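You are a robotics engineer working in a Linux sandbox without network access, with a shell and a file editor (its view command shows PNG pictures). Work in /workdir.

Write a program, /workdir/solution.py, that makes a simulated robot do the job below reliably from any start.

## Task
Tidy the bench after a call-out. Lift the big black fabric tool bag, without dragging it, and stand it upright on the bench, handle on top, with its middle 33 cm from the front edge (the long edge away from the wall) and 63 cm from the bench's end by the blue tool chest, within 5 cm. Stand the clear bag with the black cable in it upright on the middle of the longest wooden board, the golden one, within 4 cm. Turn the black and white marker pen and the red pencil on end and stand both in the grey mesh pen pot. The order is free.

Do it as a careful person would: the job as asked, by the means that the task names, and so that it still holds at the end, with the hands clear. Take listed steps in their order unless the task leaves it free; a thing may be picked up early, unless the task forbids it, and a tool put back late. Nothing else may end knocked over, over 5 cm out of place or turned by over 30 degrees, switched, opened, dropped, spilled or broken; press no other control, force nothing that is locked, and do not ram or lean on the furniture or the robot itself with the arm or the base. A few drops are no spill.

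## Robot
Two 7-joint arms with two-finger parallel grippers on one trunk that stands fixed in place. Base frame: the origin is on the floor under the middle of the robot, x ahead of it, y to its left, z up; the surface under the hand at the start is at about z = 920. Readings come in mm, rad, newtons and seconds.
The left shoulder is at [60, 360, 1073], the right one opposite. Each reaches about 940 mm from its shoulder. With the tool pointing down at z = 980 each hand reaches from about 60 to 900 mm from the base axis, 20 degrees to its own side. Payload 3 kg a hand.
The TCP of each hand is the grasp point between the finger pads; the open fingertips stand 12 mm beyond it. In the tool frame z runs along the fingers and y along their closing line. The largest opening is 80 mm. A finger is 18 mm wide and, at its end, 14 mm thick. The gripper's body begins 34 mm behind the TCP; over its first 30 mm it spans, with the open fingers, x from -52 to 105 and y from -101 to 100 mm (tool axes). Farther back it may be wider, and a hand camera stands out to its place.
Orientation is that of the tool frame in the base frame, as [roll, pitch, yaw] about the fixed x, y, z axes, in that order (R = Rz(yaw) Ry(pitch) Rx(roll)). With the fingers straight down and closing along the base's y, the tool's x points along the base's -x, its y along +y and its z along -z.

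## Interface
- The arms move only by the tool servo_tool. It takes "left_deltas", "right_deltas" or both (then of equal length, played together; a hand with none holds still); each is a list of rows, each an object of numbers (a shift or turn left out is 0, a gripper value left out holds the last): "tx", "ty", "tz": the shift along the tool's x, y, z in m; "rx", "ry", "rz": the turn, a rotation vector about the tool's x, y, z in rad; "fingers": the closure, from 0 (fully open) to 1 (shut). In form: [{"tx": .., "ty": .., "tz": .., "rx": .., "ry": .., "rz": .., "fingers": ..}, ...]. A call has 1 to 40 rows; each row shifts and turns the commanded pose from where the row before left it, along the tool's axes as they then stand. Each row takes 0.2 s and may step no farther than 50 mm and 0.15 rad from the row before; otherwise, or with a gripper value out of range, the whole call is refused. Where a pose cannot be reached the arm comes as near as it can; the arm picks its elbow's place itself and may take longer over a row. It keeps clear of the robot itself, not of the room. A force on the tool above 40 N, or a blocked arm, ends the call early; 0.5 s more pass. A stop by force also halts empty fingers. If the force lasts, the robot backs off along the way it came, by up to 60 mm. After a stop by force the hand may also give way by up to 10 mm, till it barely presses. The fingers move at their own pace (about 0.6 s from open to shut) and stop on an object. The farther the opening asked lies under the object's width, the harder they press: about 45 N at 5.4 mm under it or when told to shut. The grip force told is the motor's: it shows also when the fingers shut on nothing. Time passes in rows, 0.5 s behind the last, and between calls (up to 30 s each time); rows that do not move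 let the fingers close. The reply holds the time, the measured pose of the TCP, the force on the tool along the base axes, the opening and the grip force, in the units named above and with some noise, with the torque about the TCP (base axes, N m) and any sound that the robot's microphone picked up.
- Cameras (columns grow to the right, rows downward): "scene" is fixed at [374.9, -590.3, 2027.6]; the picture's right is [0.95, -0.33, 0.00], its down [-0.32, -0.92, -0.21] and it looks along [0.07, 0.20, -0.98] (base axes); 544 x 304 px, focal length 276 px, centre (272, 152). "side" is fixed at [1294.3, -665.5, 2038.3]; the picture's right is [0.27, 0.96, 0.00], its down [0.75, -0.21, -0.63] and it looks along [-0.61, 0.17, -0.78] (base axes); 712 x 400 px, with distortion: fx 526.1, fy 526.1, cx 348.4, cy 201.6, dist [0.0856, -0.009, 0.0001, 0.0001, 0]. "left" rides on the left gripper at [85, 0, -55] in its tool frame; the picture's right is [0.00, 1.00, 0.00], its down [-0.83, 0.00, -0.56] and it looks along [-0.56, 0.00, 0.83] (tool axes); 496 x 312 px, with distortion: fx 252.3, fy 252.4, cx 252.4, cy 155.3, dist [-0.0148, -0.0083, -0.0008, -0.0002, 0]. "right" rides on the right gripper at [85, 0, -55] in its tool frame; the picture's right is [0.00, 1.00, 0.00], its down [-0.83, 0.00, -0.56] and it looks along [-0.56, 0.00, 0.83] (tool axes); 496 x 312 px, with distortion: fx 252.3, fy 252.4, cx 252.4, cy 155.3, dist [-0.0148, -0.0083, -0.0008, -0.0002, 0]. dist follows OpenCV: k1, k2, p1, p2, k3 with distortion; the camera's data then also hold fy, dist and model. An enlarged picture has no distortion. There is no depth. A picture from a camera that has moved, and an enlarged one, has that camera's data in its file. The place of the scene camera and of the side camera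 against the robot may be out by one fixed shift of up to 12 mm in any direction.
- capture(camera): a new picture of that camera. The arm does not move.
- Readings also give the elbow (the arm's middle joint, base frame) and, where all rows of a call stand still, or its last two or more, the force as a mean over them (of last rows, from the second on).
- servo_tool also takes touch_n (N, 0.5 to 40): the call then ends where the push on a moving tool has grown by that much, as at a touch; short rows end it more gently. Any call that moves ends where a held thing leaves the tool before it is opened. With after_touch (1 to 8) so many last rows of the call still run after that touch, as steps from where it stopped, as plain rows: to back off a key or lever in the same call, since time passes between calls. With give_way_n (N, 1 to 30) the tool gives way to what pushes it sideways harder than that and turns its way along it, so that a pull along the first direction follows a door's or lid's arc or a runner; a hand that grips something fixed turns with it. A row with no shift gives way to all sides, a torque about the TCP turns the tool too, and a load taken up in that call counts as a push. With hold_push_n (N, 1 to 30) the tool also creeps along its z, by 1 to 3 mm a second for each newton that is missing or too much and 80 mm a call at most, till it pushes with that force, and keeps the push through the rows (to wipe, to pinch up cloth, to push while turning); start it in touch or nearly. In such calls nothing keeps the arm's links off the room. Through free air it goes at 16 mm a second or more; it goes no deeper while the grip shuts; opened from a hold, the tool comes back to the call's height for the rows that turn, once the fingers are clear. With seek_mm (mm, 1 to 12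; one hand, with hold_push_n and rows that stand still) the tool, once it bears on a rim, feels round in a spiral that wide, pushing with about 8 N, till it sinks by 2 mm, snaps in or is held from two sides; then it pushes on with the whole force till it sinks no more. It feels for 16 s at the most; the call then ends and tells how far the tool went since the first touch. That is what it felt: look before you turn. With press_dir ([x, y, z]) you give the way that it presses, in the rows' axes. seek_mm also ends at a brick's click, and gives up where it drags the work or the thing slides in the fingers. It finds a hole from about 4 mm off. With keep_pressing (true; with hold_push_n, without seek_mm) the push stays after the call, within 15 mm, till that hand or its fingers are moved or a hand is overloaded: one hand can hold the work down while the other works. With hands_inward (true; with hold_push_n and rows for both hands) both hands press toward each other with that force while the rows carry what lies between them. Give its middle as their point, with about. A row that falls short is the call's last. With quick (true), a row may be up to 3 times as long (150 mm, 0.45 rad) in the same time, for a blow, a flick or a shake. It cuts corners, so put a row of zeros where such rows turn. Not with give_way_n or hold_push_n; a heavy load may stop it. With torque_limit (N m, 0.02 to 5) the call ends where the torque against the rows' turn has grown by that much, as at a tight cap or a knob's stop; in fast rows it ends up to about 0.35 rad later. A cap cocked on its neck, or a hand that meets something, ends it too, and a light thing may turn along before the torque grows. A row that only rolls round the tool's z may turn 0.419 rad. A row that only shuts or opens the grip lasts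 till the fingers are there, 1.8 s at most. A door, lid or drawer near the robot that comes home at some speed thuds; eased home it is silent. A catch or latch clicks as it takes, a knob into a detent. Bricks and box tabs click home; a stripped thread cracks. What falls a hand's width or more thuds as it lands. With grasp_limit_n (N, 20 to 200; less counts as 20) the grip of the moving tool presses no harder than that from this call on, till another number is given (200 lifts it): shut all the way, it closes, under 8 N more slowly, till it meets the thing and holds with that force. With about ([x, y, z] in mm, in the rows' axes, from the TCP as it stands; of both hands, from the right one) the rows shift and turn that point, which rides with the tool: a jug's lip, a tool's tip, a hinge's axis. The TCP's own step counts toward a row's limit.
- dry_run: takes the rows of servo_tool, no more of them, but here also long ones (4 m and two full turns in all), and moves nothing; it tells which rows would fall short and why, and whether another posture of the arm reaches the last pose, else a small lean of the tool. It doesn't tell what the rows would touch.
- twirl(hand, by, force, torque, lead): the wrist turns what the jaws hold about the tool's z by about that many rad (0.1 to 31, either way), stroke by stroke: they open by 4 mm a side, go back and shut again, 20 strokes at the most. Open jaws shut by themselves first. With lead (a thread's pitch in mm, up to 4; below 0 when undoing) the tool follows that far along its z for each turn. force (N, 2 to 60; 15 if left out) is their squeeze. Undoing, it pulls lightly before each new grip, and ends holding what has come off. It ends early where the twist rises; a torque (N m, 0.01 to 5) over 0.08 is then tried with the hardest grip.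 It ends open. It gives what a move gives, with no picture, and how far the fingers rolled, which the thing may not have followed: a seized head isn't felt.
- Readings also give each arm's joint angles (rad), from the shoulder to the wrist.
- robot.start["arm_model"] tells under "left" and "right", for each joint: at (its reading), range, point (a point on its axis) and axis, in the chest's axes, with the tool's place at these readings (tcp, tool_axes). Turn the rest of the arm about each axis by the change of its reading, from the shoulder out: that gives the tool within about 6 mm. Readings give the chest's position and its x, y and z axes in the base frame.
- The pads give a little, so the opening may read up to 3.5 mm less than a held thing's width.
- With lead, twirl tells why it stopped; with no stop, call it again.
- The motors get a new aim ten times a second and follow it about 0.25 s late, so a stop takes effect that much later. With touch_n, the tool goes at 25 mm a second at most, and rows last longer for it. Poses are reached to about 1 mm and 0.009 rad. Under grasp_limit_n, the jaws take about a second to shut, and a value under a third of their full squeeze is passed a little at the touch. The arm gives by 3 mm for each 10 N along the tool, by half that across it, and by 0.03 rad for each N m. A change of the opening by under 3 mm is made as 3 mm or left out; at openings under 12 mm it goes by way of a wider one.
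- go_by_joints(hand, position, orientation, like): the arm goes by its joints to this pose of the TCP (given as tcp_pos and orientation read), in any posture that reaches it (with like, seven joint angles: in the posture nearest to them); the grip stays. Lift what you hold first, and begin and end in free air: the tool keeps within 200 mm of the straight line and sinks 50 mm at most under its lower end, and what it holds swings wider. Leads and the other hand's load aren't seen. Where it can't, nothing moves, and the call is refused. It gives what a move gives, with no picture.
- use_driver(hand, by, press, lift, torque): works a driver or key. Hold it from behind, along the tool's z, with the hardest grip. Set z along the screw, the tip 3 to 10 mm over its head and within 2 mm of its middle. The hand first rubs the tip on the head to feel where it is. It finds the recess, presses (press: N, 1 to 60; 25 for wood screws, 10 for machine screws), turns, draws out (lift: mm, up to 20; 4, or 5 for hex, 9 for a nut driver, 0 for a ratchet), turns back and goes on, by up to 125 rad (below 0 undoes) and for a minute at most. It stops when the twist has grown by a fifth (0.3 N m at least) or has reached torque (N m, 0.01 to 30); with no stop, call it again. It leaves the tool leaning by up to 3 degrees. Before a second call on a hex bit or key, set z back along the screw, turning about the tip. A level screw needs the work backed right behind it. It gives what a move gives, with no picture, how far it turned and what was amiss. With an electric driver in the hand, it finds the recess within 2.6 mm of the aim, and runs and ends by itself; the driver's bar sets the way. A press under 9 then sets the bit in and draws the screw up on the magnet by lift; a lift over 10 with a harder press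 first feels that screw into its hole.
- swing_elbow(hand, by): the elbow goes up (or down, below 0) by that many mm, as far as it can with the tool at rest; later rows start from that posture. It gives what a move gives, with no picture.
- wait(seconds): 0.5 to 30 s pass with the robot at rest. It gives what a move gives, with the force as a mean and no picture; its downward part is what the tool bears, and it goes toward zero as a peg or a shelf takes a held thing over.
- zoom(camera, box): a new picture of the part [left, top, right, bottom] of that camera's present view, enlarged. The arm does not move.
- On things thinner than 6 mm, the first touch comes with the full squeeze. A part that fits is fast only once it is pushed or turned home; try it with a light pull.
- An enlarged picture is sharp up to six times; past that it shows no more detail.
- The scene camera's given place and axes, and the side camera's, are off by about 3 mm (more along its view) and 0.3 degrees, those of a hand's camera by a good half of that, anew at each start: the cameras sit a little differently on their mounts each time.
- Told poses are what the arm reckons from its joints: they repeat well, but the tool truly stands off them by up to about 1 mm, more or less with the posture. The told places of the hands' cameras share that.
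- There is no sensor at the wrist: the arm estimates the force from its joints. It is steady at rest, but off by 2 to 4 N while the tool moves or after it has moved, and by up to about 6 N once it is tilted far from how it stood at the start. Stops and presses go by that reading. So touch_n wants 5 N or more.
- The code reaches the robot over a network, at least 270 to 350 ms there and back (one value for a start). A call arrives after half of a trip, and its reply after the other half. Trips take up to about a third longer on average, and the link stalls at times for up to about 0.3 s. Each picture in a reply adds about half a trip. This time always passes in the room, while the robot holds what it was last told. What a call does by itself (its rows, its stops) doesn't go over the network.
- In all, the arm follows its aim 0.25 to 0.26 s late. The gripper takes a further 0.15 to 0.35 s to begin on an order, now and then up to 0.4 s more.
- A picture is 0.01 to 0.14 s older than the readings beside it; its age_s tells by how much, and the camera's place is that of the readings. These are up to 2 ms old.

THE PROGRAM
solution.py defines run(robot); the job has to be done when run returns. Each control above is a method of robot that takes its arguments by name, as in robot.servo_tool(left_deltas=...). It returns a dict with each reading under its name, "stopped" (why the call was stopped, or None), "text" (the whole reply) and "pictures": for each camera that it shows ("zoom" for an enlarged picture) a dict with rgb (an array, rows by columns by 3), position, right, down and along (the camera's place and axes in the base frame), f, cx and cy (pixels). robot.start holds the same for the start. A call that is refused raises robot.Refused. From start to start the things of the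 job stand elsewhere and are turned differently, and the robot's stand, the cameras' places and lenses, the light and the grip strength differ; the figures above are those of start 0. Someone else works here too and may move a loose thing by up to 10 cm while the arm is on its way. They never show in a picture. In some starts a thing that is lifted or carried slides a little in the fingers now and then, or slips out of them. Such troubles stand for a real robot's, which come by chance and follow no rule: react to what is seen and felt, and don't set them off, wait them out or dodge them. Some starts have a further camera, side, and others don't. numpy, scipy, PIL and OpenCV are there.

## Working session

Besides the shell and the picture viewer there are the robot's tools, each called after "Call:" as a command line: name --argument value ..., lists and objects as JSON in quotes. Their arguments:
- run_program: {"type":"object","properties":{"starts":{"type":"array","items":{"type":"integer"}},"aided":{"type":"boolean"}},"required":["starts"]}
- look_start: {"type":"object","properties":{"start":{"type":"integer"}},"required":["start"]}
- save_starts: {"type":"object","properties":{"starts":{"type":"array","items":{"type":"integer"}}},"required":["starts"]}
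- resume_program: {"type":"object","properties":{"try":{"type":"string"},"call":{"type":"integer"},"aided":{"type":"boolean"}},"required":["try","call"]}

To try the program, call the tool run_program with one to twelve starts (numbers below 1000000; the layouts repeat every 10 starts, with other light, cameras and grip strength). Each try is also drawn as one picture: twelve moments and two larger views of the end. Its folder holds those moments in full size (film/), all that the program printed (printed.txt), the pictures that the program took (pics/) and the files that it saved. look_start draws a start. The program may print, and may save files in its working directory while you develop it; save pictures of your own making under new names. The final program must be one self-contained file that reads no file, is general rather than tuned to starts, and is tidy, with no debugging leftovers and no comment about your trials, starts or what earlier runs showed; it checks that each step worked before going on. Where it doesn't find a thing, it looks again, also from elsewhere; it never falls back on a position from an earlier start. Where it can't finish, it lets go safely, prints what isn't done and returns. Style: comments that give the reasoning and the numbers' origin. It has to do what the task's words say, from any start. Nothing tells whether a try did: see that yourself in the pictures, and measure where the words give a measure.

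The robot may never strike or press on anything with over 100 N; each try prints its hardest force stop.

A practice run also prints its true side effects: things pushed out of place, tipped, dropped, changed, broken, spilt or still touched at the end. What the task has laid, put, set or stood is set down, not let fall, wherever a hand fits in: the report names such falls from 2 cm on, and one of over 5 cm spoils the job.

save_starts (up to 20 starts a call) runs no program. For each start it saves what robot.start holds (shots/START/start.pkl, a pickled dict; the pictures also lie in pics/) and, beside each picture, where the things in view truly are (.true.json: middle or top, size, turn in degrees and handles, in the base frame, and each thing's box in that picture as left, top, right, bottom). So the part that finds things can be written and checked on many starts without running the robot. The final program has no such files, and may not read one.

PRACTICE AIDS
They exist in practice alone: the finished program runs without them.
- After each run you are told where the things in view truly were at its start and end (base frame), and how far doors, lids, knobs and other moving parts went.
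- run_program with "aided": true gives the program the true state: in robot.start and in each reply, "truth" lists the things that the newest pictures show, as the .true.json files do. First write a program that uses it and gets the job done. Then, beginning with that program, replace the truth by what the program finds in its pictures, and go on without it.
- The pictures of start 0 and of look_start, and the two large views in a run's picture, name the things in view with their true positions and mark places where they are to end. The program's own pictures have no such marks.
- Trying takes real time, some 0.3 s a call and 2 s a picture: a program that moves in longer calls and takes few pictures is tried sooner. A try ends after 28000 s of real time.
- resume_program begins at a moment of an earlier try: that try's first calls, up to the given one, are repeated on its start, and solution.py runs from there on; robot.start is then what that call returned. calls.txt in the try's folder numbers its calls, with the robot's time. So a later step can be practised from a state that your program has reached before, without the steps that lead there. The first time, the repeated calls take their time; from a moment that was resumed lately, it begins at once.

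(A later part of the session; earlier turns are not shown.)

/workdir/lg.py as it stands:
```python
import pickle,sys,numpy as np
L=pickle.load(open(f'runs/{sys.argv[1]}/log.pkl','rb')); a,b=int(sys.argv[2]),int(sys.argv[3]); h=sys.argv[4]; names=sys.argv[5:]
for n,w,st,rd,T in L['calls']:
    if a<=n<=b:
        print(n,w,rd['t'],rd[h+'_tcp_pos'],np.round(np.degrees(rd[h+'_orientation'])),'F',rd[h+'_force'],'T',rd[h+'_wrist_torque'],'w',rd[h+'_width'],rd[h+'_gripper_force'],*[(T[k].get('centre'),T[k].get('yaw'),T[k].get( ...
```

Call:
run_program --starts '[0,11,2,3,4,5]' --aided true

```text
start 0: the program ran to its end; ended at 574 s after 379 calls; force stops 2, the hardest at 40 N; side effects: cable bag tipped; pen pot was pushed out of place; picture: runs/007_start0/film.png
truly, at the start (base frame, mm): packed tool bag middle [466.0, -315.0, 1042.0], turned -93.0 degrees; bench wing top top [670.0, -170.0, 920.0], turned -90.0 degrees; bagged cable middle [534.0, -598.0, 1020.0], turned -64.0 degrees; oak sign board middle [740.0, -480.0, 929.0], turned -90.0 degrees; marker pen middle [249.0, -724.0, 929.0], turned 84.0 degrees; pen pot middle [493.0, -765.0, 969.0], turned -49.0 degrees; pencil middle [267.0, -497.0, 924.0], turned -64.0 degrees; sponge middle [525.0, 65.0, 936.0]; bench brush middle [635.0, 90.0, 959.0], turned -88.0 degrees; rubber stamp middle [500.0, 175.0, 959.0], turned -78.0 degrees
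truly, at the end (base frame, mm): packed tool bag middle [436.0, -527.0, 1075.0], turned -169.0 degrees; bench wing top top [670.0, -170.0, 920.0], turned -90.0 degrees; bagged cable middle [516.0, -703.0, 977.0], turned 10.0 degrees; oak sign board middle [742.0, -480.0, 929.0], turned -91.0 degrees; marker pen middle [513.0, -881.0, 989.0], turned -180.0 degrees; pen pot middle [498.0, -881.0, 969.0], turned -74.0 degrees; pencil middle [267.0, -497.0, 924.0], turned -64.0 degrees
truly, parts that move: letter c key slides from 0 (shut) to 2 (open) mm: -0 at the start, -0 to -0 on the way, -0 at the end; letter f key slides from 0 (shut) to 2 (open) mm: -0 at the start, -0 to -0 on the way, -0 at the end; escape key slides from 0 (shut) to 2 (open) mm: -0 at the start, -0 to -0 on the way, -0 at the end
 [427.0, -556.0, 1261.0] yaw 168.0->170.0 tilt 23 hand dist 114 t=258.7
  ~ call 161 go_by_joints: bag moved [-12. 344.  -1.] to [415.0, -212.0, 1260.0] yaw 170.0->-148.0 tilt 18 hand dist 115 t=261.1
  ~ call 162 capture right: bag moved [30. -3.  0.] to [445.0, -215.0, 1260.0] yaw -148.0->-144.0 tilt 25 hand dist 118 t=261.1
  ~ call 163 go_by_joints: bag moved [-283. -522.    6.] to [162.0, -737.0, 1266.0] yaw -144.0->114.0 tilt 8 hand dist 107 t=264.2
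  ~ call 164 go_by_joints: bag moved [ 246.  105. -144.] to [408.0, -632.0, 1122.0] yaw 114.0->153.0 tilt 7 hand dist 97 t=266.7
  ~ call 164 go_by_joints: pouch moved [4. 5. 7.] to [501.0, -682.0, 969.0] yaw 24.0->23.0 tilt 83 hand dist 271 t=266.7
  ~ call 166 go_by_joints: bag moved [-17.  43. -14.] to [390.0, -588.0, 1106.0] yaw 153.0->169.0 tilt 24 hand dist 153 t=269.6
  ~ call 166 go_by_joints: pouch moved [-3.  7.  8.] to [498.0, -674.0, 977.0] yaw 23.0->23.0 tilt 73 hand dist 257 t=269.6
  ~ call 167 go_by_joints: bag moved [ 45.  65. -30.] to [435.0, -523.0, 1076.0] yaw 169.0->-169.0 tilt 31 hand dist 194 t=271.9
  ~ call 167 go_by_joints: pouch moved [ 16. -25.  -5.] to [514.0, -699.0, 972.0] yaw 23.0->9.0 tilt 79 hand dist 265 t=271.9
  ~ call 168 capture right: bag moved [ 1. -4. -1.] to [436.0, -527.0, 1075.0] yaw -169.0->-169.0 tilt 29 hand dist 193 t=271.9
  ~ call 168 capture right: pouch moved [ 2. -4.  5.] to [516.0, -703.0, 977.0] yaw 9.0->10.0 tilt 74 hand dist 262 t=271.9
pouch 0.0
TROUBLE the fingers shut to 0 mm, which is not the pouch
pouch 0.0
TROUBLE the fingers shut to 0 mm, which is not the pouch
pouch 0.0
TROUBLE the fingers shut to 0 mm, which is not the pouch
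False -0.19201245862734595 [-0.9 -2.8  1.8]
marker 15.8
  ! call 290 servo_tool stopped: stopped in row 11 (right hand): the force on the tool changed by as much as was asked; the
True -0.08223406505680941 [ 1.5 -1.1 -0.8]
  ~ call 292 servo_tool: marker moved [13. -1. -3.] to [513.0, -881.0, 989.0] yaw -176.0->-180.0 tilt 68 hand dist 51 t=467.8
potted marker {'name': 'marker pen', 'centre': [513.0, -881.0, 989.0], 'size': [135.0, 20.0, 18.0], 'yaw': -180.0, 'tilt': 68, 'foot_top_z': [923.0, 1055.0]}
TROUBLE no way to handle the pencil was found
TROUBLE no way to handle the pencil was found
TROUBLE no way to handle the pencil was found
END bag off 366 tilt 29 | pouch off 317 tilt 74 [909.0, 1045.0] | marker off 15 tilt 68 z [923.0, 1055.0] | pencil off 448 tilt 0 z [920.0, 928.0] | calls 379 pics 191 t 574.2 real 472

start 11: the program ran to its end; ended at 552 s after 353 calls; force stops 3, the hardest at 40 N; side effects: none; picture: runs/007_start11/film.png
truly, at the start (base frame, mm): packed tool bag middle [497.0, 347.0, 1042.0], turned -93.0 degrees; bench wing top top [720.0, 480.0, 920.0], turned -90.0 degrees; bagged cable middle [621.0, 71.0, 1020.0], turned -178.0 degrees; oak sign board middle [790.0, 170.0, 929.0], turned -90.0 degrees; marker pen middle [405.0, -65.0, 929.0], turned -10.0 degrees; pen pot middle [443.0, 98.0, 969.0], turned -4.0 degrees; pencil middle [301.0, 418.0, 924.0], turned 72.0 degrees; sponge middle [575.0, 715.0, 936.0]; bench brush middle [685.0, 740.0, 959.0], turned -88.0 degrees; spare collet middle [710.0, -80.0, 929.0], turned -90.0 degrees; maple plaque middle [790.0, 480.0, 929.0], turned -90.0 degrees
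truly, at the end (base frame, mm): packed tool bag middle [602.0, 459.0, 1042.0], turned -90.0 degrees; bagged cable middle [635.0, 85.0, 1020.0], turned 172.0 degrees; oak sign board middle [790.0, 170.0, 929.0], turned -90.0 degrees; marker pen middle [458.0, 105.0, 990.0], turned 19.0 degrees; pen pot middle [443.0, 98.0, 969.0], turned -4.0 degrees; pencil middle [459.0, 93.0, 995.0], turned -170.0 degrees
. -5.] to [602.0, 459.0, 1042.0] yaw -90.0->-90.0 tilt 0 hand dist 118 t=212.9
pouch 64.8
  ! call 174 servo_tool stopped: stopped in row 4 (left hand): the held thing left the tool; the commanded pose is now the 
TROUBLE stopped in row 4 (left hand): the held thing left the tool; the commanded pose is now the measured one
  ! posture differs [ 0.91 -0.02 -0.37  1.79 -0.12  1.21  0.61] [0.757, -0.019, -0.213, 1.792, -0.124, 1.203, 0.614]
pouch 65.1
  ~ call 213 servo_tool: pouch moved [6. 1. 0.] to [627.0, 73.0, 1020.0] yaw -178.0->-178.0 tilt 0 hand dist 123 t=326.3
  ! call 213 servo_tool stopped: stopped in row 4 (left hand): the held thing left the tool; the commanded pose is now the 
TROUBLE stopped in row 4 (left hand): the held thing left the tool; the commanded pose is now the measured one
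pouch 65.1
  ~ call 251 servo_tool: pouch moved [ 8. 11.  0.] to [635.0, 84.0, 1020.0] yaw -178.0->172.0 tilt 0 hand dist 124 t=383.8
  ! call 251 servo_tool stopped: stopped in row 4 (left hand): the held thing left the tool; the commanded pose is now the 
TROUBLE stopped in row 4 (left hand): the held thing left the tool; the commanded pose is now the measured one
False 0.807987541372654 [-0.8 -1.6 -0.5]
marker 19.2
  ! call 292 servo_tool stopped: stopped in row 11 (right hand): the force on the tool changed by as much as was asked; the
True 0.31776593494305416 [0.  1.4 1.6]
  ~ call 294 servo_tool: marker moved [11.  3. -2.] to [458.0, 104.0, 990.0] yaw 18.0->16.0 tilt 70 hand dist 50 t=450.0
potted marker {'name': 'marker pen', 'centre': [458.0, 104.0, 990.0], 'size': [135.0, 20.0, 18.0], 'yaw': 16.0, 'tilt': 70, 'foot_top_z': [923.0, 1056.0]}
False -0.09766559554464038 [0.2 0.4 0.4]
pencil 6.6
  ! call 323 servo_tool stopped: stopped in row 12 (right hand): the force on the tool changed by as much as was asked; the
True -0.4088651118479447 [0.7 1.3 0.6]
  ~ call 325 servo_tool: pencil moved [  5.  12. -14.] to [459.0, 93.0, 995.0] yaw -165.0->-170.0 tilt 57 hand dist 75 t=509.9
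potted marker {'name': 'marker pen', 'centre': [458.0, 105.0, 990.0], 'size': [135.0, 20.0, 18.0], 'yaw': 19.0, 'tilt': 70, 'foot_top_z': [923.0, 1057.0]}
potted pencil {'name': 'pencil', 'centre': [459.0, 93.0, 995.0], 'size': [172.0, 8.0, 8.0], 'yaw': -170.0, 'tilt': 57, 'foot_top_z': [922.0, 1068.0]}
END bag off 43 tilt 0 | pouch off 177 tilt 0 [920.0, 1120.0] | marker off 17 tilt 70 z [923.0, 1057.0] | pencil off 17 tilt 57 z [922.0, 1068.0] | calls 353 pics 161 t 552.4 real 388

start 2: the program ran to its end; ended at 551 s after 389 calls; force stops 3, the hardest at 40 N; side effects: cable bag tipped; stamp tipped; bench brush tipped; cable bag on the floor; bench brush was pushed out of place; pen pot was pushed out of place; picture: runs/007_start2/film.png
truly, at the start (base frame, mm): packed tool bag middle [489.0, 489.0, 1042.0], turned -45.0 degrees; bench wing top top [523.0, 778.0, 920.0], turned -45.0 degrees; bagged cable middle [615.0, 311.0, 1020.0], turned -82.0 degrees; oak sign board middle [792.0, 608.0, 929.0], turned -45.0 degrees; marker pen middle [526.0, 173.0, 929.0], turned -61.0 degrees; pen pot middle [694.0, 157.0, 969.0], turned 106.0 degrees; pencil middle [395.0, 294.0, 924.0], turned -82.0 degrees
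truly, at the end (base frame, mm): packed tool bag middle [75.0, 848.0, 1043.0], turned 80.0 degrees; bench wing top top [523.0, 778.0, 920.0], turned -45.0 degrees; bagged cable middle [-928.0, -254.0, 42.0], turned 64.0 degrees; oak sign board middle [792.0, 608.0, 929.0], turned -45.0 degrees; marker pen middle [528.0, 152.0, 929.0], turned -103.0 degrees; pen pot middle [778.0, 63.0, 969.0], turned 118.0 degrees; pencil middle [395.0, 294.0, 924.0], turned -82.0 degrees
_by_joints: bag moved [ -9. -15.  -2.] to [134.0, 746.0, 1259.0] yaw 77.0->77.0 tilt 23 hand dist 119 t=305.1
  ~ call 194 capture right: bag moved [3. 3. 1.] to [137.0, 749.0, 1260.0] yaw 77.0->77.0 tilt 22 hand dist 117 t=305.1
  ~ call 195 go_by_joints: bag moved [12.  1.  2.] to [149.0, 750.0, 1262.0] yaw 77.0->77.0 tilt 17 hand dist 114 t=307.4
  ~ call 196 capture right: bag moved [-17.  -4.  -3.] to [132.0, 746.0, 1259.0] yaw 77.0->77.0 tilt 24 hand dist 120 t=307.4
  ~ call 198 go_by_joints: bag moved [9. 0. 2.] to [144.0, 748.0, 1261.0] yaw 77.0->77.0 tilt 19 hand dist 115 t=313.6
  ~ call 199 go_by_joints: bag moved [-9. -2. -2.] to [135.0, 746.0, 1259.0] yaw 77.0->77.0 tilt 23 hand dist 118 t=316.0
  ~ call 200 capture right: bag moved [9. 3. 2.] to [144.0, 749.0, 1261.0] yaw 77.0->77.0 tilt 19 hand dist 115 t=316.0
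TROUBLE no way to handle the pouch was found
  ~ call 202 capture right: bag moved [-3. -3.  0.] to [139.0, 746.0, 1260.0] yaw 77.0->77.0 tilt 21 hand dist 117 t=316.0
  ~ call 207 capture scene: bag moved [ 3. -4.  0.] to [141.0, 746.0, 1260.0] yaw 77.0->77.0 tilt 20 hand dist 116 t=329.3
  ~ call 208 zoom scene: bag moved [-3.  4.  0.] to [138.0, 750.0, 1260.0] yaw 77.0->77.0 tilt 21 hand dist 117 t=329.3
  ~ call 214 go_by_joints: bag moved [ 255. -201.   -3.] to [395.0, 547.0, 1257.0] yaw 77.0->33.0 tilt 28 hand dist 119 t=335.2
  ~ call 215 capture left: bag moved [29. 18.  2.] to [424.0, 565.0, 1259.0] yaw 33.0->30.0 tilt 24 hand dist 119 t=335.2
  ~ call 216 go_by_joints: bag moved [  -6. -363.    2.] to [418.0, 202.0, 1261.0] yaw 30.0->-15.0 tilt 20 hand dist 114 t=337.5
  ~ call 217 capture left: bag moved [38. 35. -1.] to [456.0, 237.0, 1260.0] yaw -15.0->-18.0 tilt 36 hand dist 130 t=337.5
  ~ call 218 go_by_joints: bag moved [-381.  611. -217.] to [75.0, 848.0, 1043.0] yaw -18.0->80.0 tilt 0 hand dist 364 t=341.4
  ! posture differs [-0.63 -0.63 -1.24  1.39 -1.06  1.55 -0.47] [-0.152, 0.026, -2.363, 1.449, -0.216, 1.21, -0.845]
TROUBLE no way to handle the pouch was found
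TROUBLE no way to handle the marker was found
TROUBLE no way to handle the marker was found
TROUBLE no way to handle the marker was found
TROUBLE no way to handle the pencil was found
TROUBLE no way to handle the pencil was found
TROUBLE no way to handle the pencil was found
END bag off 383 tilt 0 | pouch off 1924 tilt 90 [0.0, 84.0] | marker off 265 tilt 162 z [916.0, 941.0] | pencil off 447 tilt 0 z [920.0, 928.0] | calls 389 pics 218 t 550.6 real 434

start 3: the program ran to its end; ended at 547 s after 336 calls; force stops 3, the hardest at 40 N; side effects: none; picture: runs/007_start3/film.png
truly, at the start (base frame, mm): packed tool bag middle [633.0, 507.0, 1042.0], turned 179.0 degrees; bench wing top top [820.0, 680.0, 920.0], turned -90.0 degrees; bagged cable middle [700.0, 294.0, 1020.0], turned 179.0 degrees; oak sign board middle [890.0, 370.0, 929.0], turned -90.0 degrees; marker pen middle [379.0, 126.0, 929.0], turned -143.0 degrees; pen pot middle [503.0, 193.0, 969.0], turned -90.0 degrees; pencil middle [365.0, 440.0, 924.0], turned 67.0 degrees
truly, at the end (base frame, mm): packed tool bag middle [646.0, 625.0, 1042.0], turned -180.0 degrees; bench wing top top [820.0, 680.0, 920.0], turned -90.0 degrees; bagged cable middle [890.0, 370.0, 1038.0], turned 179.0 degrees; oak sign board middle [890.0, 370.0, 929.0], turned -90.0 degrees; marker pen middle [503.0, 178.0, 990.0], turned -91.0 degrees; pen pot middle [503.0, 193.0, 969.0], turned -90.0 degrees; pencil middle [510.0, 209.0, 996.0], turned 40.0 degrees
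truly, parts that move: spray bottle trigger turns from 0 (shut) to 20 (open) degrees: -0 at the start, -0 to -0 on the way, -0 at the end
5.] to [646.0, 634.0, 1052.0] yaw -180.0->-180.0 tilt 6 hand dist 124 t=250.2
  ~ call 152 servo_tool: bag moved [  0.  -9. -10.] to [646.0, 625.0, 1042.0] yaw -180.0->-180.0 tilt 0 hand dist 233 t=252.8
pouch 64.3
pouch 64.3
  ! call 193 servo_tool stopped: stopped in row 12 (left hand): the force on the tool changed by as much as was asked; the 
True 0.6207421998938116 [-1.2  0.6 -0.9]
  ~ call 201 servo_tool: marker moved [ 20. -64.   1.] to [399.0, 62.0, 930.0] yaw -143.0->-145.0 tilt 64 hand dist 79 t=331.9
  ~ call 202 capture left: marker moved [ 1. -1.  0.] to [400.0, 61.0, 930.0] yaw -145.0->-145.0 tilt 72 hand dist 80 t=331.9
False -0.5920124586273232 [0.1 0.2 0.2]
marker 0.0
TROUBLE the fingers shut to 0 mm, which is not the marker
False 0.9079875413726768 [-0.4  0.2  0.6]
marker 16.9
  ~ call 237 servo_tool: marker moved [-8. -6.  0.] to [392.0, 55.0, 930.0] yaw -146.0->-145.0 tilt 72 hand dist 105 t=385.2
  ! call 237 servo_tool stopped: stopped in row 7 (left hand): the held thing left the tool; the commanded pose is now the 
TROUBLE stopped in row 7 (left hand): the held thing left the tool; the commanded pose is now the measured one
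False -0.5920124586273232 [-1.5  0.   2.3]
marker 17.1
  ! call 279 servo_tool stopped: stopped in row 12 (left hand): the force on the tool changed by as much as was asked; the 
True -0.7822340650568549 [ 0.1 -1.3  1.3]
  ~ call 281 servo_tool: marker moved [ -2. -14.  -2.] to [501.0, 179.0, 990.0] yaw -94.0->-96.0 tilt 81 hand dist 49 t=453.0
potted marker {'name': 'marker pen', 'centre': [501.0, 179.0, 990.0], 'size': [135.0, 20.0, 18.0], 'yaw': -96.0, 'tilt': 81, 'foot_top_z': [922.0, 1058.0]}
False -0.49766559554461764 [ 0.  -0.4  2.5]
pencil 6.0
  ! call 308 servo_tool stopped: stopped in row 11 (left hand): the force on the tool changed by as much as was asked; the 
True 1.0911348881520553 [-2.8  1.3  0.8]
  ~ call 310 servo_tool: pencil moved [ 23.  -1. -14.] to [510.0, 209.0, 996.0] yaw 75.0->40.0 tilt 96 hand dist 78 t=508.7
potted marker {'name': 'marker pen', 'centre': [503.0, 178.0, 990.0], 'size': [135.0, 20.0, 18.0], 'yaw': -91.0, 'tilt': 83, 'foot_top_z': [922.0, 1057.0]}
potted pencil {'name': 'pencil', 'centre': [510.0, 209.0, 996.0], 'size': [172.0, 8.0, 8.0], 'yaw': 40.0, 'tilt': 96, 'foot_top_z': [923.0, 1070.0]}
END bag off 58 tilt 0 | pouch off 0 tilt 0 [938.0, 1138.0] | marker off 15 tilt 83 z [922.0, 1057.0] | pencil off 17 tilt 96 z [923.0, 1070.0] | calls 336 pics 146 t 546.8 real 445

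start 4: the program ran to its end; ended at 458 s after 270 calls; force stops 0; side effects: none; picture: runs/007_start4/film.png
truly, at the start (base frame, mm): packed tool bag middle [626.0, 311.0, 1042.0], turned -86.0 degrees; bench wing top top [820.0, 480.0, 920.0], turned -90.0 degrees; bagged cable middle [549.0, -110.0, 1020.0], turned -3.0 degrees; oak sign board middle [806.0, 55.0, 929.0], turned -6.0 degrees; marker pen middle [386.0, -67.0, 929.0], turned -78.0 degrees; pen pot middle [456.0, 67.0, 969.0], turned -107.0 degrees; pencil middle [390.0, 238.0, 924.0], turned -124.0 degrees
truly, at the end (base frame, mm): packed tool bag middle [685.0, 462.0, 1042.0], turned -90.0 degrees; bagged cable middle [805.0, 54.0, 1038.0], turned 17.0 degrees; oak sign board middle [806.0, 55.0, 929.0], turned -6.0 degrees; marker pen middle [472.0, 70.0, 990.0], turned 9.0 degrees; pen pot middle [456.0, 67.0, 969.0], turned -107.0 degrees; pencil middle [441.0, 73.0, 996.0], turned 140.0 degrees
truly, parts that move: spray bottle trigger turns from 0 (shut) to 20 (open) degrees: -0 at the start, -0 to -0 on the way, -0 at the end
s was asked; the commanded pose now lies on the row's line, as far along as the tool got
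  ~ call 51 servo_tool: bag moved [ 9.  0. -8.] to [686.0, 461.0, 1042.0] yaw -90.0->-90.0 tilt 0 hand dist 133 t=87.6
  ! posture differs [ 1.07 -0.1  -1.07  1.04 -0.14  1.7  -0.06] [0.853, -0.073, -0.894, 1.047, -0.094, 1.696, -0.075]
handle 12.5
weight 24.8 -1.0 10.6
weight 24.7 -1.0 10.6
TROUBLE the left arm fell short by 12 mm
  ~ call 101 servo_tool: bag moved [19.  1. -6.] to [682.0, 462.0, 1042.0] yaw -89.0->-89.0 tilt 0 hand dist 135 t=170.6
  ! posture differs [ 1.21 -0.74 -1.24  1.31 -0.68  1.98 -0.36] [1.11, -0.539, -1.365, 1.339, -0.469, 1.881, -0.489]
handle 11.0
weight 24.4 -0.7 10.6
weight 24.7 -0.7 10.6
TROUBLE the left arm fell short by 14 mm
  ~ call 151 servo_tool: bag moved [21.  1. -7.] to [685.0, 462.0, 1042.0] yaw -90.0->-90.0 tilt 0 hand dist 137 t=254.2
  ! posture differs [ 1.21 -0.74 -1.24  1.31 -0.68  1.98 -0.37] [1.108, -0.527, -1.375, 1.34, -0.456, 1.88, -0.506]
pouch 64.2
pouch 64.2
  ! call 191 servo_tool stopped: stopped in row 12 (right hand): the force on the tool changed by as much as was asked; the
True 0.10798754137249489 [-0.8  0.8 -1.2]
False -0.19201245862734595 [-1.2  1.5 -0.9]
marker 19.4
  ! call 212 servo_tool stopped: stopped in row 11 (right hand): the force on the tool changed by as much as was asked; the
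True 1.1177659349430087 [-0.2  0.4 -0.9]
  ~ call 214 servo_tool: marker moved [11. -1. -2.] to [472.0, 70.0, 990.0] yaw 19.0->9.0 tilt 69 hand dist 51 t=363.6
potted marker {'name': 'marker pen', 'centre': [472.0, 70.0, 990.0], 'size': [135.0, 20.0, 18.0], 'yaw': 9.0, 'tilt': 69, 'foot_top_z': [923.0, 1057.0]}
False -0.292012458627255 [-0.9  0.1 -0.5]
pencil 6.1
  ! call 241 servo_tool stopped: stopped in row 12 (right hand): the force on the tool changed by as much as was asked; the
True 0.10529245624229588 [0.3 2.1 0.7]
  ~ call 243 servo_tool: pencil moved [  0.  23. -13.] to [441.0, 73.0, 996.0] yaw 165.0->140.0 tilt 59 hand dist 77 t=418.3
potted marker {'name': 'marker pen', 'centre': [472.0, 70.0, 990.0], 'size': [135.0, 20.0, 18.0], 'yaw': 9.0, 'tilt': 69, 'foot_top_z': [923.0, 1056.0]}
potted pencil {'name': 'pencil', 'centre': [441.0, 73.0, 996.0], 'size': [172.0, 8.0, 8.0], 'yaw': 140.0, 'tilt': 59, 'foot_top_z': [923.0, 1070.0]}
END bag off 27 tilt 0 | pouch off 1 tilt 0 [938.0, 1138.0] | marker off 16 tilt 69 z [923.0, 1056.0] | pencil off 16 tilt 59 z [923.0, 1070.0] | calls 270 pics 114 t 458.3 real 301

start 5: the program ran to its end; ended at 582 s after 347 calls; force stops 0; side effects: none; picture: runs/007_start5/film.png
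truly, at the start (base frame, mm): packed tool bag middle [541.0, 50.0, 1042.0], turned -90.0 degrees; bench wing top top [770.0, 230.0, 920.0], turned -90.0 degrees; bagged cable middle [631.0, -308.0, 1020.0], turned 2.0 degrees; oak sign board middle [840.0, -80.0, 929.0], turned -90.0 degrees; marker pen middle [358.0, -84.0, 929.0], turned 67.0 degrees; pen pot middle [526.0, -169.0, 969.0], turned 142.0 degrees; pencil middle [371.0, 242.0, 924.0], turned 179.0 degrees; bench brush middle [735.0, 490.0, 959.0], turned -88.0 degrees; sponge middle [625.0, 465.0, 936.0]
truly, at the end (base frame, mm): packed tool bag middle [615.0, 215.0, 1042.0], turned -89.0 degrees; bench wing top top [770.0, 230.0, 920.0], turned -90.0 degrees; bagged cable middle [839.0, -80.0, 1038.0], turned 2.0 degrees; oak sign board middle [840.0, -80.0, 929.0], turned -90.0 degrees; marker pen middle [537.0, -159.0, 989.0], turned 45.0 degrees; pen pot middle [526.0, -169.0, 969.0], turned 142.0 degrees; pencil middle [371.0, 242.0, 924.0], turned 179.0 degrees
truly, parts that move: spray bottle trigger turns from 0 (shut) to 20 (open) degrees: -0 at the start, -0 to -0 on the way, -0 at the end
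 call 51 servo_tool stopped: stopped in row 2 (left hand): the force on the tool changed by as much as was asked; the c
TROUBLE stopped in row 2 (left hand): the force on the tool changed by as much as was asked; the commanded pose now lies on the row's line, as far along as the tool got
handle 12.0
weight 27.4 1.8 10.8
weight 26.3 1.8 10.8
weight 3.4 1.8 13.8
  ~ call 102 servo_tool: bag moved [ 9.  0. -6.] to [617.0, 213.0, 1042.0] yaw -90.0->-90.0 tilt 0 hand dist 135 t=186.3
weight 6.5 1.8 43.5
  ! call 104 servo_tool stopped: stopped in row 2 (left hand): the force on the tool changed by as much as was asked; the c
TROUBLE stopped in row 2 (left hand): the force on the tool changed by as much as was asked; the commanded pose now lies on the row's line, as far along as the tool got
handle 12.3
weight 26.0 -0.4 10.8
weight 27.5 -0.4 10.8
weight 3.1 -0.4 13.5
  ~ call 155 servo_tool: bag moved [10.  1. -6.] to [617.0, 214.0, 1042.0] yaw -90.0->-90.0 tilt 0 hand dist 136 t=277.5
weight 5.1 -0.4 43.5
  ! call 157 servo_tool stopped: stopped in row 3 (left hand): the force on the tool changed by as much as was asked; the c
TROUBLE stopped in row 3 (left hand): the force on the tool changed by as much as was asked; the commanded pose now lies on the row's line, as far along as the tool got
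pouch 65.1
pouch 64.8
  ! call 200 servo_tool stopped: stopped in row 13 (right hand): the force on the tool changed by as much as was asked; the
True -1.0792578001062338 [0.5 0.5 0.1]
False -0.292012458627255 [0.1 0.1 0.6]
marker 19.5
  ! call 221 servo_tool stopped: stopped in row 11 (right hand): the force on the tool changed by as much as was asked; the
True 0.4177659349431906 [-1.5 -0.3  0.4]
  ~ call 223 servo_tool: marker moved [ 8.  7. -2.] to [537.0, -159.0, 989.0] yaw 46.0->45.0 tilt 67 hand dist 51 t=393.2
potted marker {'name': 'marker pen', 'centre': [537.0, -159.0, 989.0], 'size': [135.0, 20.0, 18.0], 'yaw': 45.0, 'tilt': 67, 'foot_top_z': [923.0, 1055.0]}
False 33.10798754137272 [ 0.6 -0.3  1.3]
pencil 0.0
TROUBLE the fingers shut to 0 mm, which is not the pencil
False 28.607987541372722 [ 0.1 -0.7 -0.4]
pencil 0.0
TROUBLE the fingers shut to 0 mm, which is not the pencil
False 29.407987541372677 [-0.7 -0.3  1.5]
pencil 0.0
TROUBLE the fingers shut to 0 mm, which is not the pencil
END bag off 15 tilt 0 | pouch off 1 tilt 0 [938.0, 1138.0] | marker off 15 tilt 67 z [923.0, 1055.0] | pencil off 439 tilt 0 z [920.0, 928.0] | calls 347 pics 153 t 582.0 real 395
```

```bash
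cd /workdir; for r in 0 11 2 3 4 5; do echo == $r; n=$(grep -n -m1 -A0 "" runs/007_start$r/printed.txt | wc -l); head -9 runs/007_start$r/printed.txt | cut -c1-170; done
```

```text
== 0
handle 12.3
  ! call 39 wait stopped: stopped (right hand): the force on the tool passed its limit at 40 N (the readings are fro
  ! call 41 servo_tool stopped: stopped in row 1 (right hand): the held thing left the tool; the commanded pose is now the
TROUBLE stopped in row 1 (right hand): the held thing left the tool; the commanded pose is now the measured one
  ~ call 44 servo_tool: bag moved [15. -2. -9.] to [503.0, -319.0, 1042.0] yaw -93.0->-93.0 tilt 0 hand dist 118 t=70.9
handle 11.4
  ~ call 83 wait: bag moved [17. -3.  4.] to [523.0, -322.0, 1051.0] yaw -93.0->-93.0 tilt 5 hand dist 112 t=136.7
  ! call 85 servo_tool stopped: stopped in row 1 (right hand): the held thing left the tool; the commanded pose is now the
TROUBLE stopped in row 1 (right hand): the held thing left the tool; the commanded pose is now the measured one
== 11
  ! posture differs [ 0.19  0.   -0.37  1.31  0.05  1.79 -0.29] [0.394, 0.003, -0.571, 1.311, 0.051, 1.791, -0.286]
handle 12.9
  ~ call 39 wait: bag moved [20. -4.  5.] to [518.0, 343.0, 1048.0] yaw -93.0->-93.0 tilt 5 hand dist 115 t=63.9
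  ! call 39 wait stopped: stopped (left hand): the force on the tool passed its limit at 40 N (the readings are from
  ! call 41 servo_tool stopped: stopped in row 1 (left hand): the held thing left the tool; the commanded pose is now the 
TROUBLE stopped in row 1 (left hand): the held thing left the tool; the commanded pose is now the measured one
  ~ call 44 servo_tool: bag moved [11. -1. -9.] to [529.0, 342.0, 1042.0] yaw -93.0->-93.0 tilt 0 hand dist 118 t=68.8
handle 13.3
weight 24.9 -1.2 10.5
== 2
handle 13.7
weight 24.5 -0.6 10.9
weight 24.0 -0.6 10.9
  ! call 44 servo_tool stopped: stopped in row 27 (left hand): the force on the tool passed its limit at 40 N (the reading
TROUBLE stopped in row 27 (left hand): the force on the tool passed its limit at 40 N (the readings are from after the stop); the commanded pose is now the measured one
  ~ call 47 servo_tool: bag moved [18. 16. -2.] to [443.0, 670.0, 1050.0] yaw -45.0->-45.0 tilt 5 hand dist 122 t=81.5
  ! call 48 servo_tool stopped: stopped in row 3 (left hand): the force on the tool passed its limit at 40 N (the readings
  ~ call 49 go_by_joints: bag moved [ -9.   7. -11.] to [432.0, 676.0, 1042.0] yaw -45.0->-40.0 tilt 0 hand dist 278 t=85.3
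  ~ call 49 go_by_joints: bench brush moved [-23.  21.   0.] to [292.0, 958.0, 959.0] yaw -43.0->-49.0 tilt 0 hand dist 397 t=85.3
== 3
  ! posture differs [ 1.45 -1.09 -1.29  1.31 -0.55  1.5  -2.54] [1.384, -0.719, -1.625, 1.347, -0.061, 1.396, -2.794]
handle 13.9
weight 25.3 0.3 10.8
weight 24.2 0.3 10.8
  ! call 48 servo_tool stopped: stopped in row 23 (left hand): the force on the tool passed its limit at 40 N (the reading
TROUBLE stopped in row 23 (left hand): the force on the tool passed its limit at 40 N (the readings are from after the stop); the commanded pose is now the measured one
  ~ call 51 servo_tool: bag moved [ -1. -24.  -7.] to [645.0, 635.0, 1054.0] yaw -180.0->-180.0 tilt 7 hand dist 133 t=88.1
  ~ call 52 servo_tool: bag moved [  0. -13. -12.] to [645.0, 622.0, 1042.0] yaw -180.0->-180.0 tilt 0 hand dist 231 t=89.7
handle 13.6
== 4
handle 12.2
weight 25.2 -2.4 10.6
weight 23.8 -2.4 10.6
weight -21.0 -2.4 11.0
  ~ call 46 servo_tool: bag moved [14.  0. -3.] to [677.0, 461.0, 1050.0] yaw -90.0->-90.0 tilt 5 hand dist 128 t=81.0
weight 4.2 -2.4 42.9
  ! call 48 servo_tool stopped: stopped in row 2 (left hand): the force on the tool changed by as much as was asked; the c
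TROUBLE stopped in row 2 (left hand): the force on the tool changed by as much as was asked; the commanded pose now lies on the row's line, as far along as the tool got
  ~ call 51 servo_tool: bag moved [ 9.  0. -8.] to [686.0, 461.0, 1042.0] yaw -90.0->-90.0 tilt 0 hand dist 133 t=87.6
== 5
handle 12.0
weight 26.7 0.6 10.8
weight 28.0 0.6 10.8
weight 1.9 0.6 13.8
  ~ call 49 servo_tool: bag moved [ 9.  0. -6.] to [617.0, 212.0, 1042.0] yaw -90.0->-90.0 tilt 0 hand dist 134 t=93.7
weight 6.2 0.6 42.6
  ! call 51 servo_tool stopped: stopped in row 2 (left hand): the force on the tool changed by as much as was asked; the c
TROUBLE stopped in row 2 (left hand): the force on the tool changed by as much as was asked; the commanded pose now lies on the row's line, as far along as the tool got
handle 12.0
```

```bash
cd /workdir; python lg.py 007_start5 39 53 left bag | cut -c1-220; echo; python lg.py 007_start4 38 53 left bag| cut -c1-220
```

```text
39 servo_tool 69.5 [602.3, 50.3, 1161.8] [-174.   -0.   90.] F [8.2, -3.7, -1.1] T [0.27, -0.01, 0.25] w 12.0 26.6 ([543.0, 50.0, 1043.0], -90.0, 1, [919.0, 1167.0]) 
40 wait 71.0 [602.4, 50.5, 1162.2] [-174.   -0.   90.] F [8.7, -3.0, -0.6] T [0.3, 0.11, 0.16] w 11.7 27.2 ([543.0, 50.0, 1044.0], -90.0, 0, [920.0, 1167.0]) 
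41 capture left 71.0 [602.4, 50.5, 1162.2] [-174.   -0.   90.] F [8.7, -3.0, -0.6] T [0.3, 0.11, 0.16] w 11.7 27.2 ([543.0, 50.0, 1044.0], -90.0, 0, [920.0, 1167.0]) 
42 servo_tool 75.9 [515.0, 50.0, 1227.3] [168.   0.  90.] F [-0.7, -0.3, -26.7] T [0.14, 0.05, -0.05] w 10.8 27.1 ([499.0, 49.0, 1096.0], -90.0, 19, [938.0, 1255.0]) 
43 wait 77.4 [515.1, 49.9, 1227.6] [168.   0.  90.] F [-0.4, -0.4, -26.7] T [0.12, 0.02, -0.05] w 10.8 26.9 ([499.0, 49.0, 1097.0], -90.0, 19, [938.0, 1255.0]) 
44 servo_tool 81.5 [575.0, 211.4, 1230.3] [168.  -0.  90.] F [0.3, -0.2, -28.5] T [-0.04, -0.03, 0.03] w 10.8 26.8 ([559.0, 212.0, 1099.0], -90.0, 19, [941.0, 1258.0]) 
45 wait 83.0 [575.5, 211.4, 1230.0] [168.  -0.  90.] F [0.9, 0.1, -28.0] T [0.07, -0.06, 0.05] w 10.8 26.1 ([560.0, 212.0, 1099.0], -90.0, 20, [940.0, 1258.0]) 
46 capture left 83.0 [575.5, 211.4, 1230.0] [168.  -0.  90.] F [0.9, 0.1, -28.0] T [0.07, -0.06, 0.05] w 10.8 26.1 ([560.0, 212.0, 1099.0], -90.0, 20, [940.0, 1258.0]) 
47 servo_tool 89.9 [659.6, 212.2, 1168.6] [-175.    0.   90.] F [11.0, -0.9, 0.5] T [0.32, 0.16, 0.17] w 12.0 27.5 ([608.0, 212.0, 1049.0], -90.0, 3, [919.0, 1178.0]) 
48 wait 91.4 [660.4, 212.1, 1167.8] [-175.    0.   90.] F [10.3, -1.1, -1.9] T [0.15, -0.04, 0.18] w 13.8 27.4 ([608.0, 212.0, 1048.0], -90.0, 3, [918.0, 1178.0]) 
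49 servo_tool 93.7 [662.6, 212.6, 1167.6] [-175.    0.   90.] F [3.5, -0.1, -6.5] T [0.09, -0.07, 0.16] w 42.6 2.1 ([617.0, 212.0, 1042.0], -90.0, 0, [920.0, 1165.0]) 
50 wait 95.3 [662.5, 212.6, 1167.8] [-175.    0.   90.] F [3.3, -0.1, -6.2] T [0.08, -0.08, 0.16] w 42.6 1.5 ([617.0, 212.0, 1042.0], -90.0, 0, [920.0, 1165.0]) 
51 servo_tool 96.6 [662.5, 212.8, 1168.8] [-175.    0.   90.] F [1.9, -1.3, -3.5] T [0.18, -0.09, 0.16] w 42.3 1.5 ([617.0, 212.0, 1042.0], -90.0, 0, [920.0, 1165.0]) STOP
52 capture left 96.6 [662.5, 212.8, 1168.8] [-175.    0.   90.] F [1.9, -1.3, -3.5] T [0.18, -0.09, 0.16] w 42.3 1.5 ([617.0, 212.0, 1042.0], -90.0, 0, [920.0, 1165.0]) 
53 capture right 96.6 [662.5, 212.8, 1168.8] [-175.    0.   90.] F [1.9, -1.3, -3.5] T [0.18, -0.09, 0.16] w 42.3 1.5 ([617.0, 212.0, 1042.0], -90.0, 0, [920.0, 1165.0]) 

38 capture left 58.0 [685.8, 315.3, 1161.0] [-174.    0.   94.] F [8.8, -1.2, 2.4] T [0.21, 0.16, 0.04] w 10.6 32.6 ([627.0, 311.0, 1044.0], -86.0, 1, [920.0, 1168.0]) 
39 servo_tool 63.4 [601.0, 308.3, 1229.0] [169.  -0.  94.] F [-0.4, -0.2, -25.5] T [0.13, -0.23, 0.11] w 10.6 32.6 ([584.0, 307.0, 1101.0], -86.0, 19, [943.0, 1258.0]) 
40 wait 64.9 [601.2, 308.3, 1228.6] [168.  -0.  94.] F [-0.2, -0.5, -25.2] T [0.25, -0.15, 0.01] w 10.6 32.5 ([584.0, 307.0, 1100.0], -86.0, 19, [942.0, 1258.0]) 
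41 servo_tool 68.5 [624.2, 462.5, 1229.5] [168.  -0.  91.] F [0.7, -0.8, -23.2] T [-0.04, 0.03, 0.22] w 10.6 32.6 ([609.0, 462.0, 1101.0], -89.0, 20, [942.0, 1260.0]) 
42 wait 70.0 [624.4, 462.7, 1229.8] [168.   0.  90.] F [-0.9, 0.2, -23.8] T [0.0, 0.12, 0.23] w 10.6 33.2 ([608.0, 463.0, 1101.0], -90.0, 19, [943.0, 1260.0]) 
43 capture left 70.0 [624.4, 462.7, 1229.8] [168.   0.  90.] F [-0.9, 0.2, -23.8] T [0.0, 0.12, 0.23] w 10.6 33.2 ([609.0, 463.0, 1101.0], -90.0, 19, [943.0, 1260.0]) 
44 servo_tool 76.7 [709.0, 461.5, 1170.8] [-175.   -0.   90.] F [5.5, 2.3, -6.0] T [0.3, -0.2, 0.18] w 11.0 33.0 ([660.0, 462.0, 1052.0], -90.0, 4, [920.0, 1184.0]) 
45 wait 78.2 [709.0, 460.6, 1170.9] [-174.   -0.   90.] F [7.7, -4.0, 21.0] T [-0.04, -0.67, 0.28] w 11.0 34.8 ([663.0, 461.0, 1053.0], -90.0, 6, [919.0, 1188.0]) 
46 servo_tool 81.0 [711.5, 460.5, 1173.2] [-174.   -0.   90.] F [7.0, -0.9, -4.3] T [0.23, 0.01, 0.23] w 42.9 4.4 ([677.0, 461.0, 1050.0], -90.0, 5, [918.0, 1183.0]) 
47 wait 82.5 [711.6, 460.4, 1173.3] [-174.   -0.   90.] F [7.4, -1.0, -4.2] T [0.27, 0.02, 0.23] w 42.9 4.1 ([677.0, 461.0, 1050.0], -90.0, 5, [918.0, 1183.0]) 
48 servo_tool 83.8 [713.1, 460.6, 1173.5] [-175.   -0.   90.] F [6.9, -1.3, -6.2] T [0.27, 0.1, 0.15] w 42.9 3.9 ([677.0, 461.0, 1050.0], -90.0, 4, [918.0, 1181.0]) STOP
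49 capture left 83.8 [713.1, 460.6, 1173.5] [-175.   -0.   90.] F [6.9, -1.3, -6.2] T [0.27, 0.1, 0.15] w 42.9 3.9 ([677.0, 461.0, 1050.0], -90.0, 4, [918.0, 1181.0]) 
50 capture right 83.8 [713.1, 460.6, 1173.5] [-175.   -0.   90.] F [6.9, -1.3, -6.2] T [0.27, 0.1, 0.15] w 42.9 3.9 ([677.0, 461.0, 1050.0], -90.0, 4, [918.0, 1181.0]) 
51 servo_tool 87.6 [712.7, 460.8, 1172.8] [-175.   -0.   90.] F [-0.2, -0.6, 0.2] T [0.09, -0.08, 0.15] w 79.8 0.1 ([686.0, 461.0, 1042.0], -90.0, 0, [920.0, 1165.0]) 
52 servo_tool 89.7 [710.7, 461.3, 1271.5] [-175.    0.   90.] F [-0.4, -0.7, -1.2] T [0.26, 0.0, 0.12] w 79.8 0.0 ([686.0, 461.0, 1042.0], -90.0, 0, [920.0, 1165.0]) 
53 go_by_joints 92.1 [481.8, 698.5, 1367.1] [-178.   -7.  174.] F [0.4, -2.1, -1.3] T [0.29, 0.07, 0.07] w 79.8 0.1 ([686.0, 461.0, 1042.0], -90.0, 0, [920.0, 1165.0]) 
```

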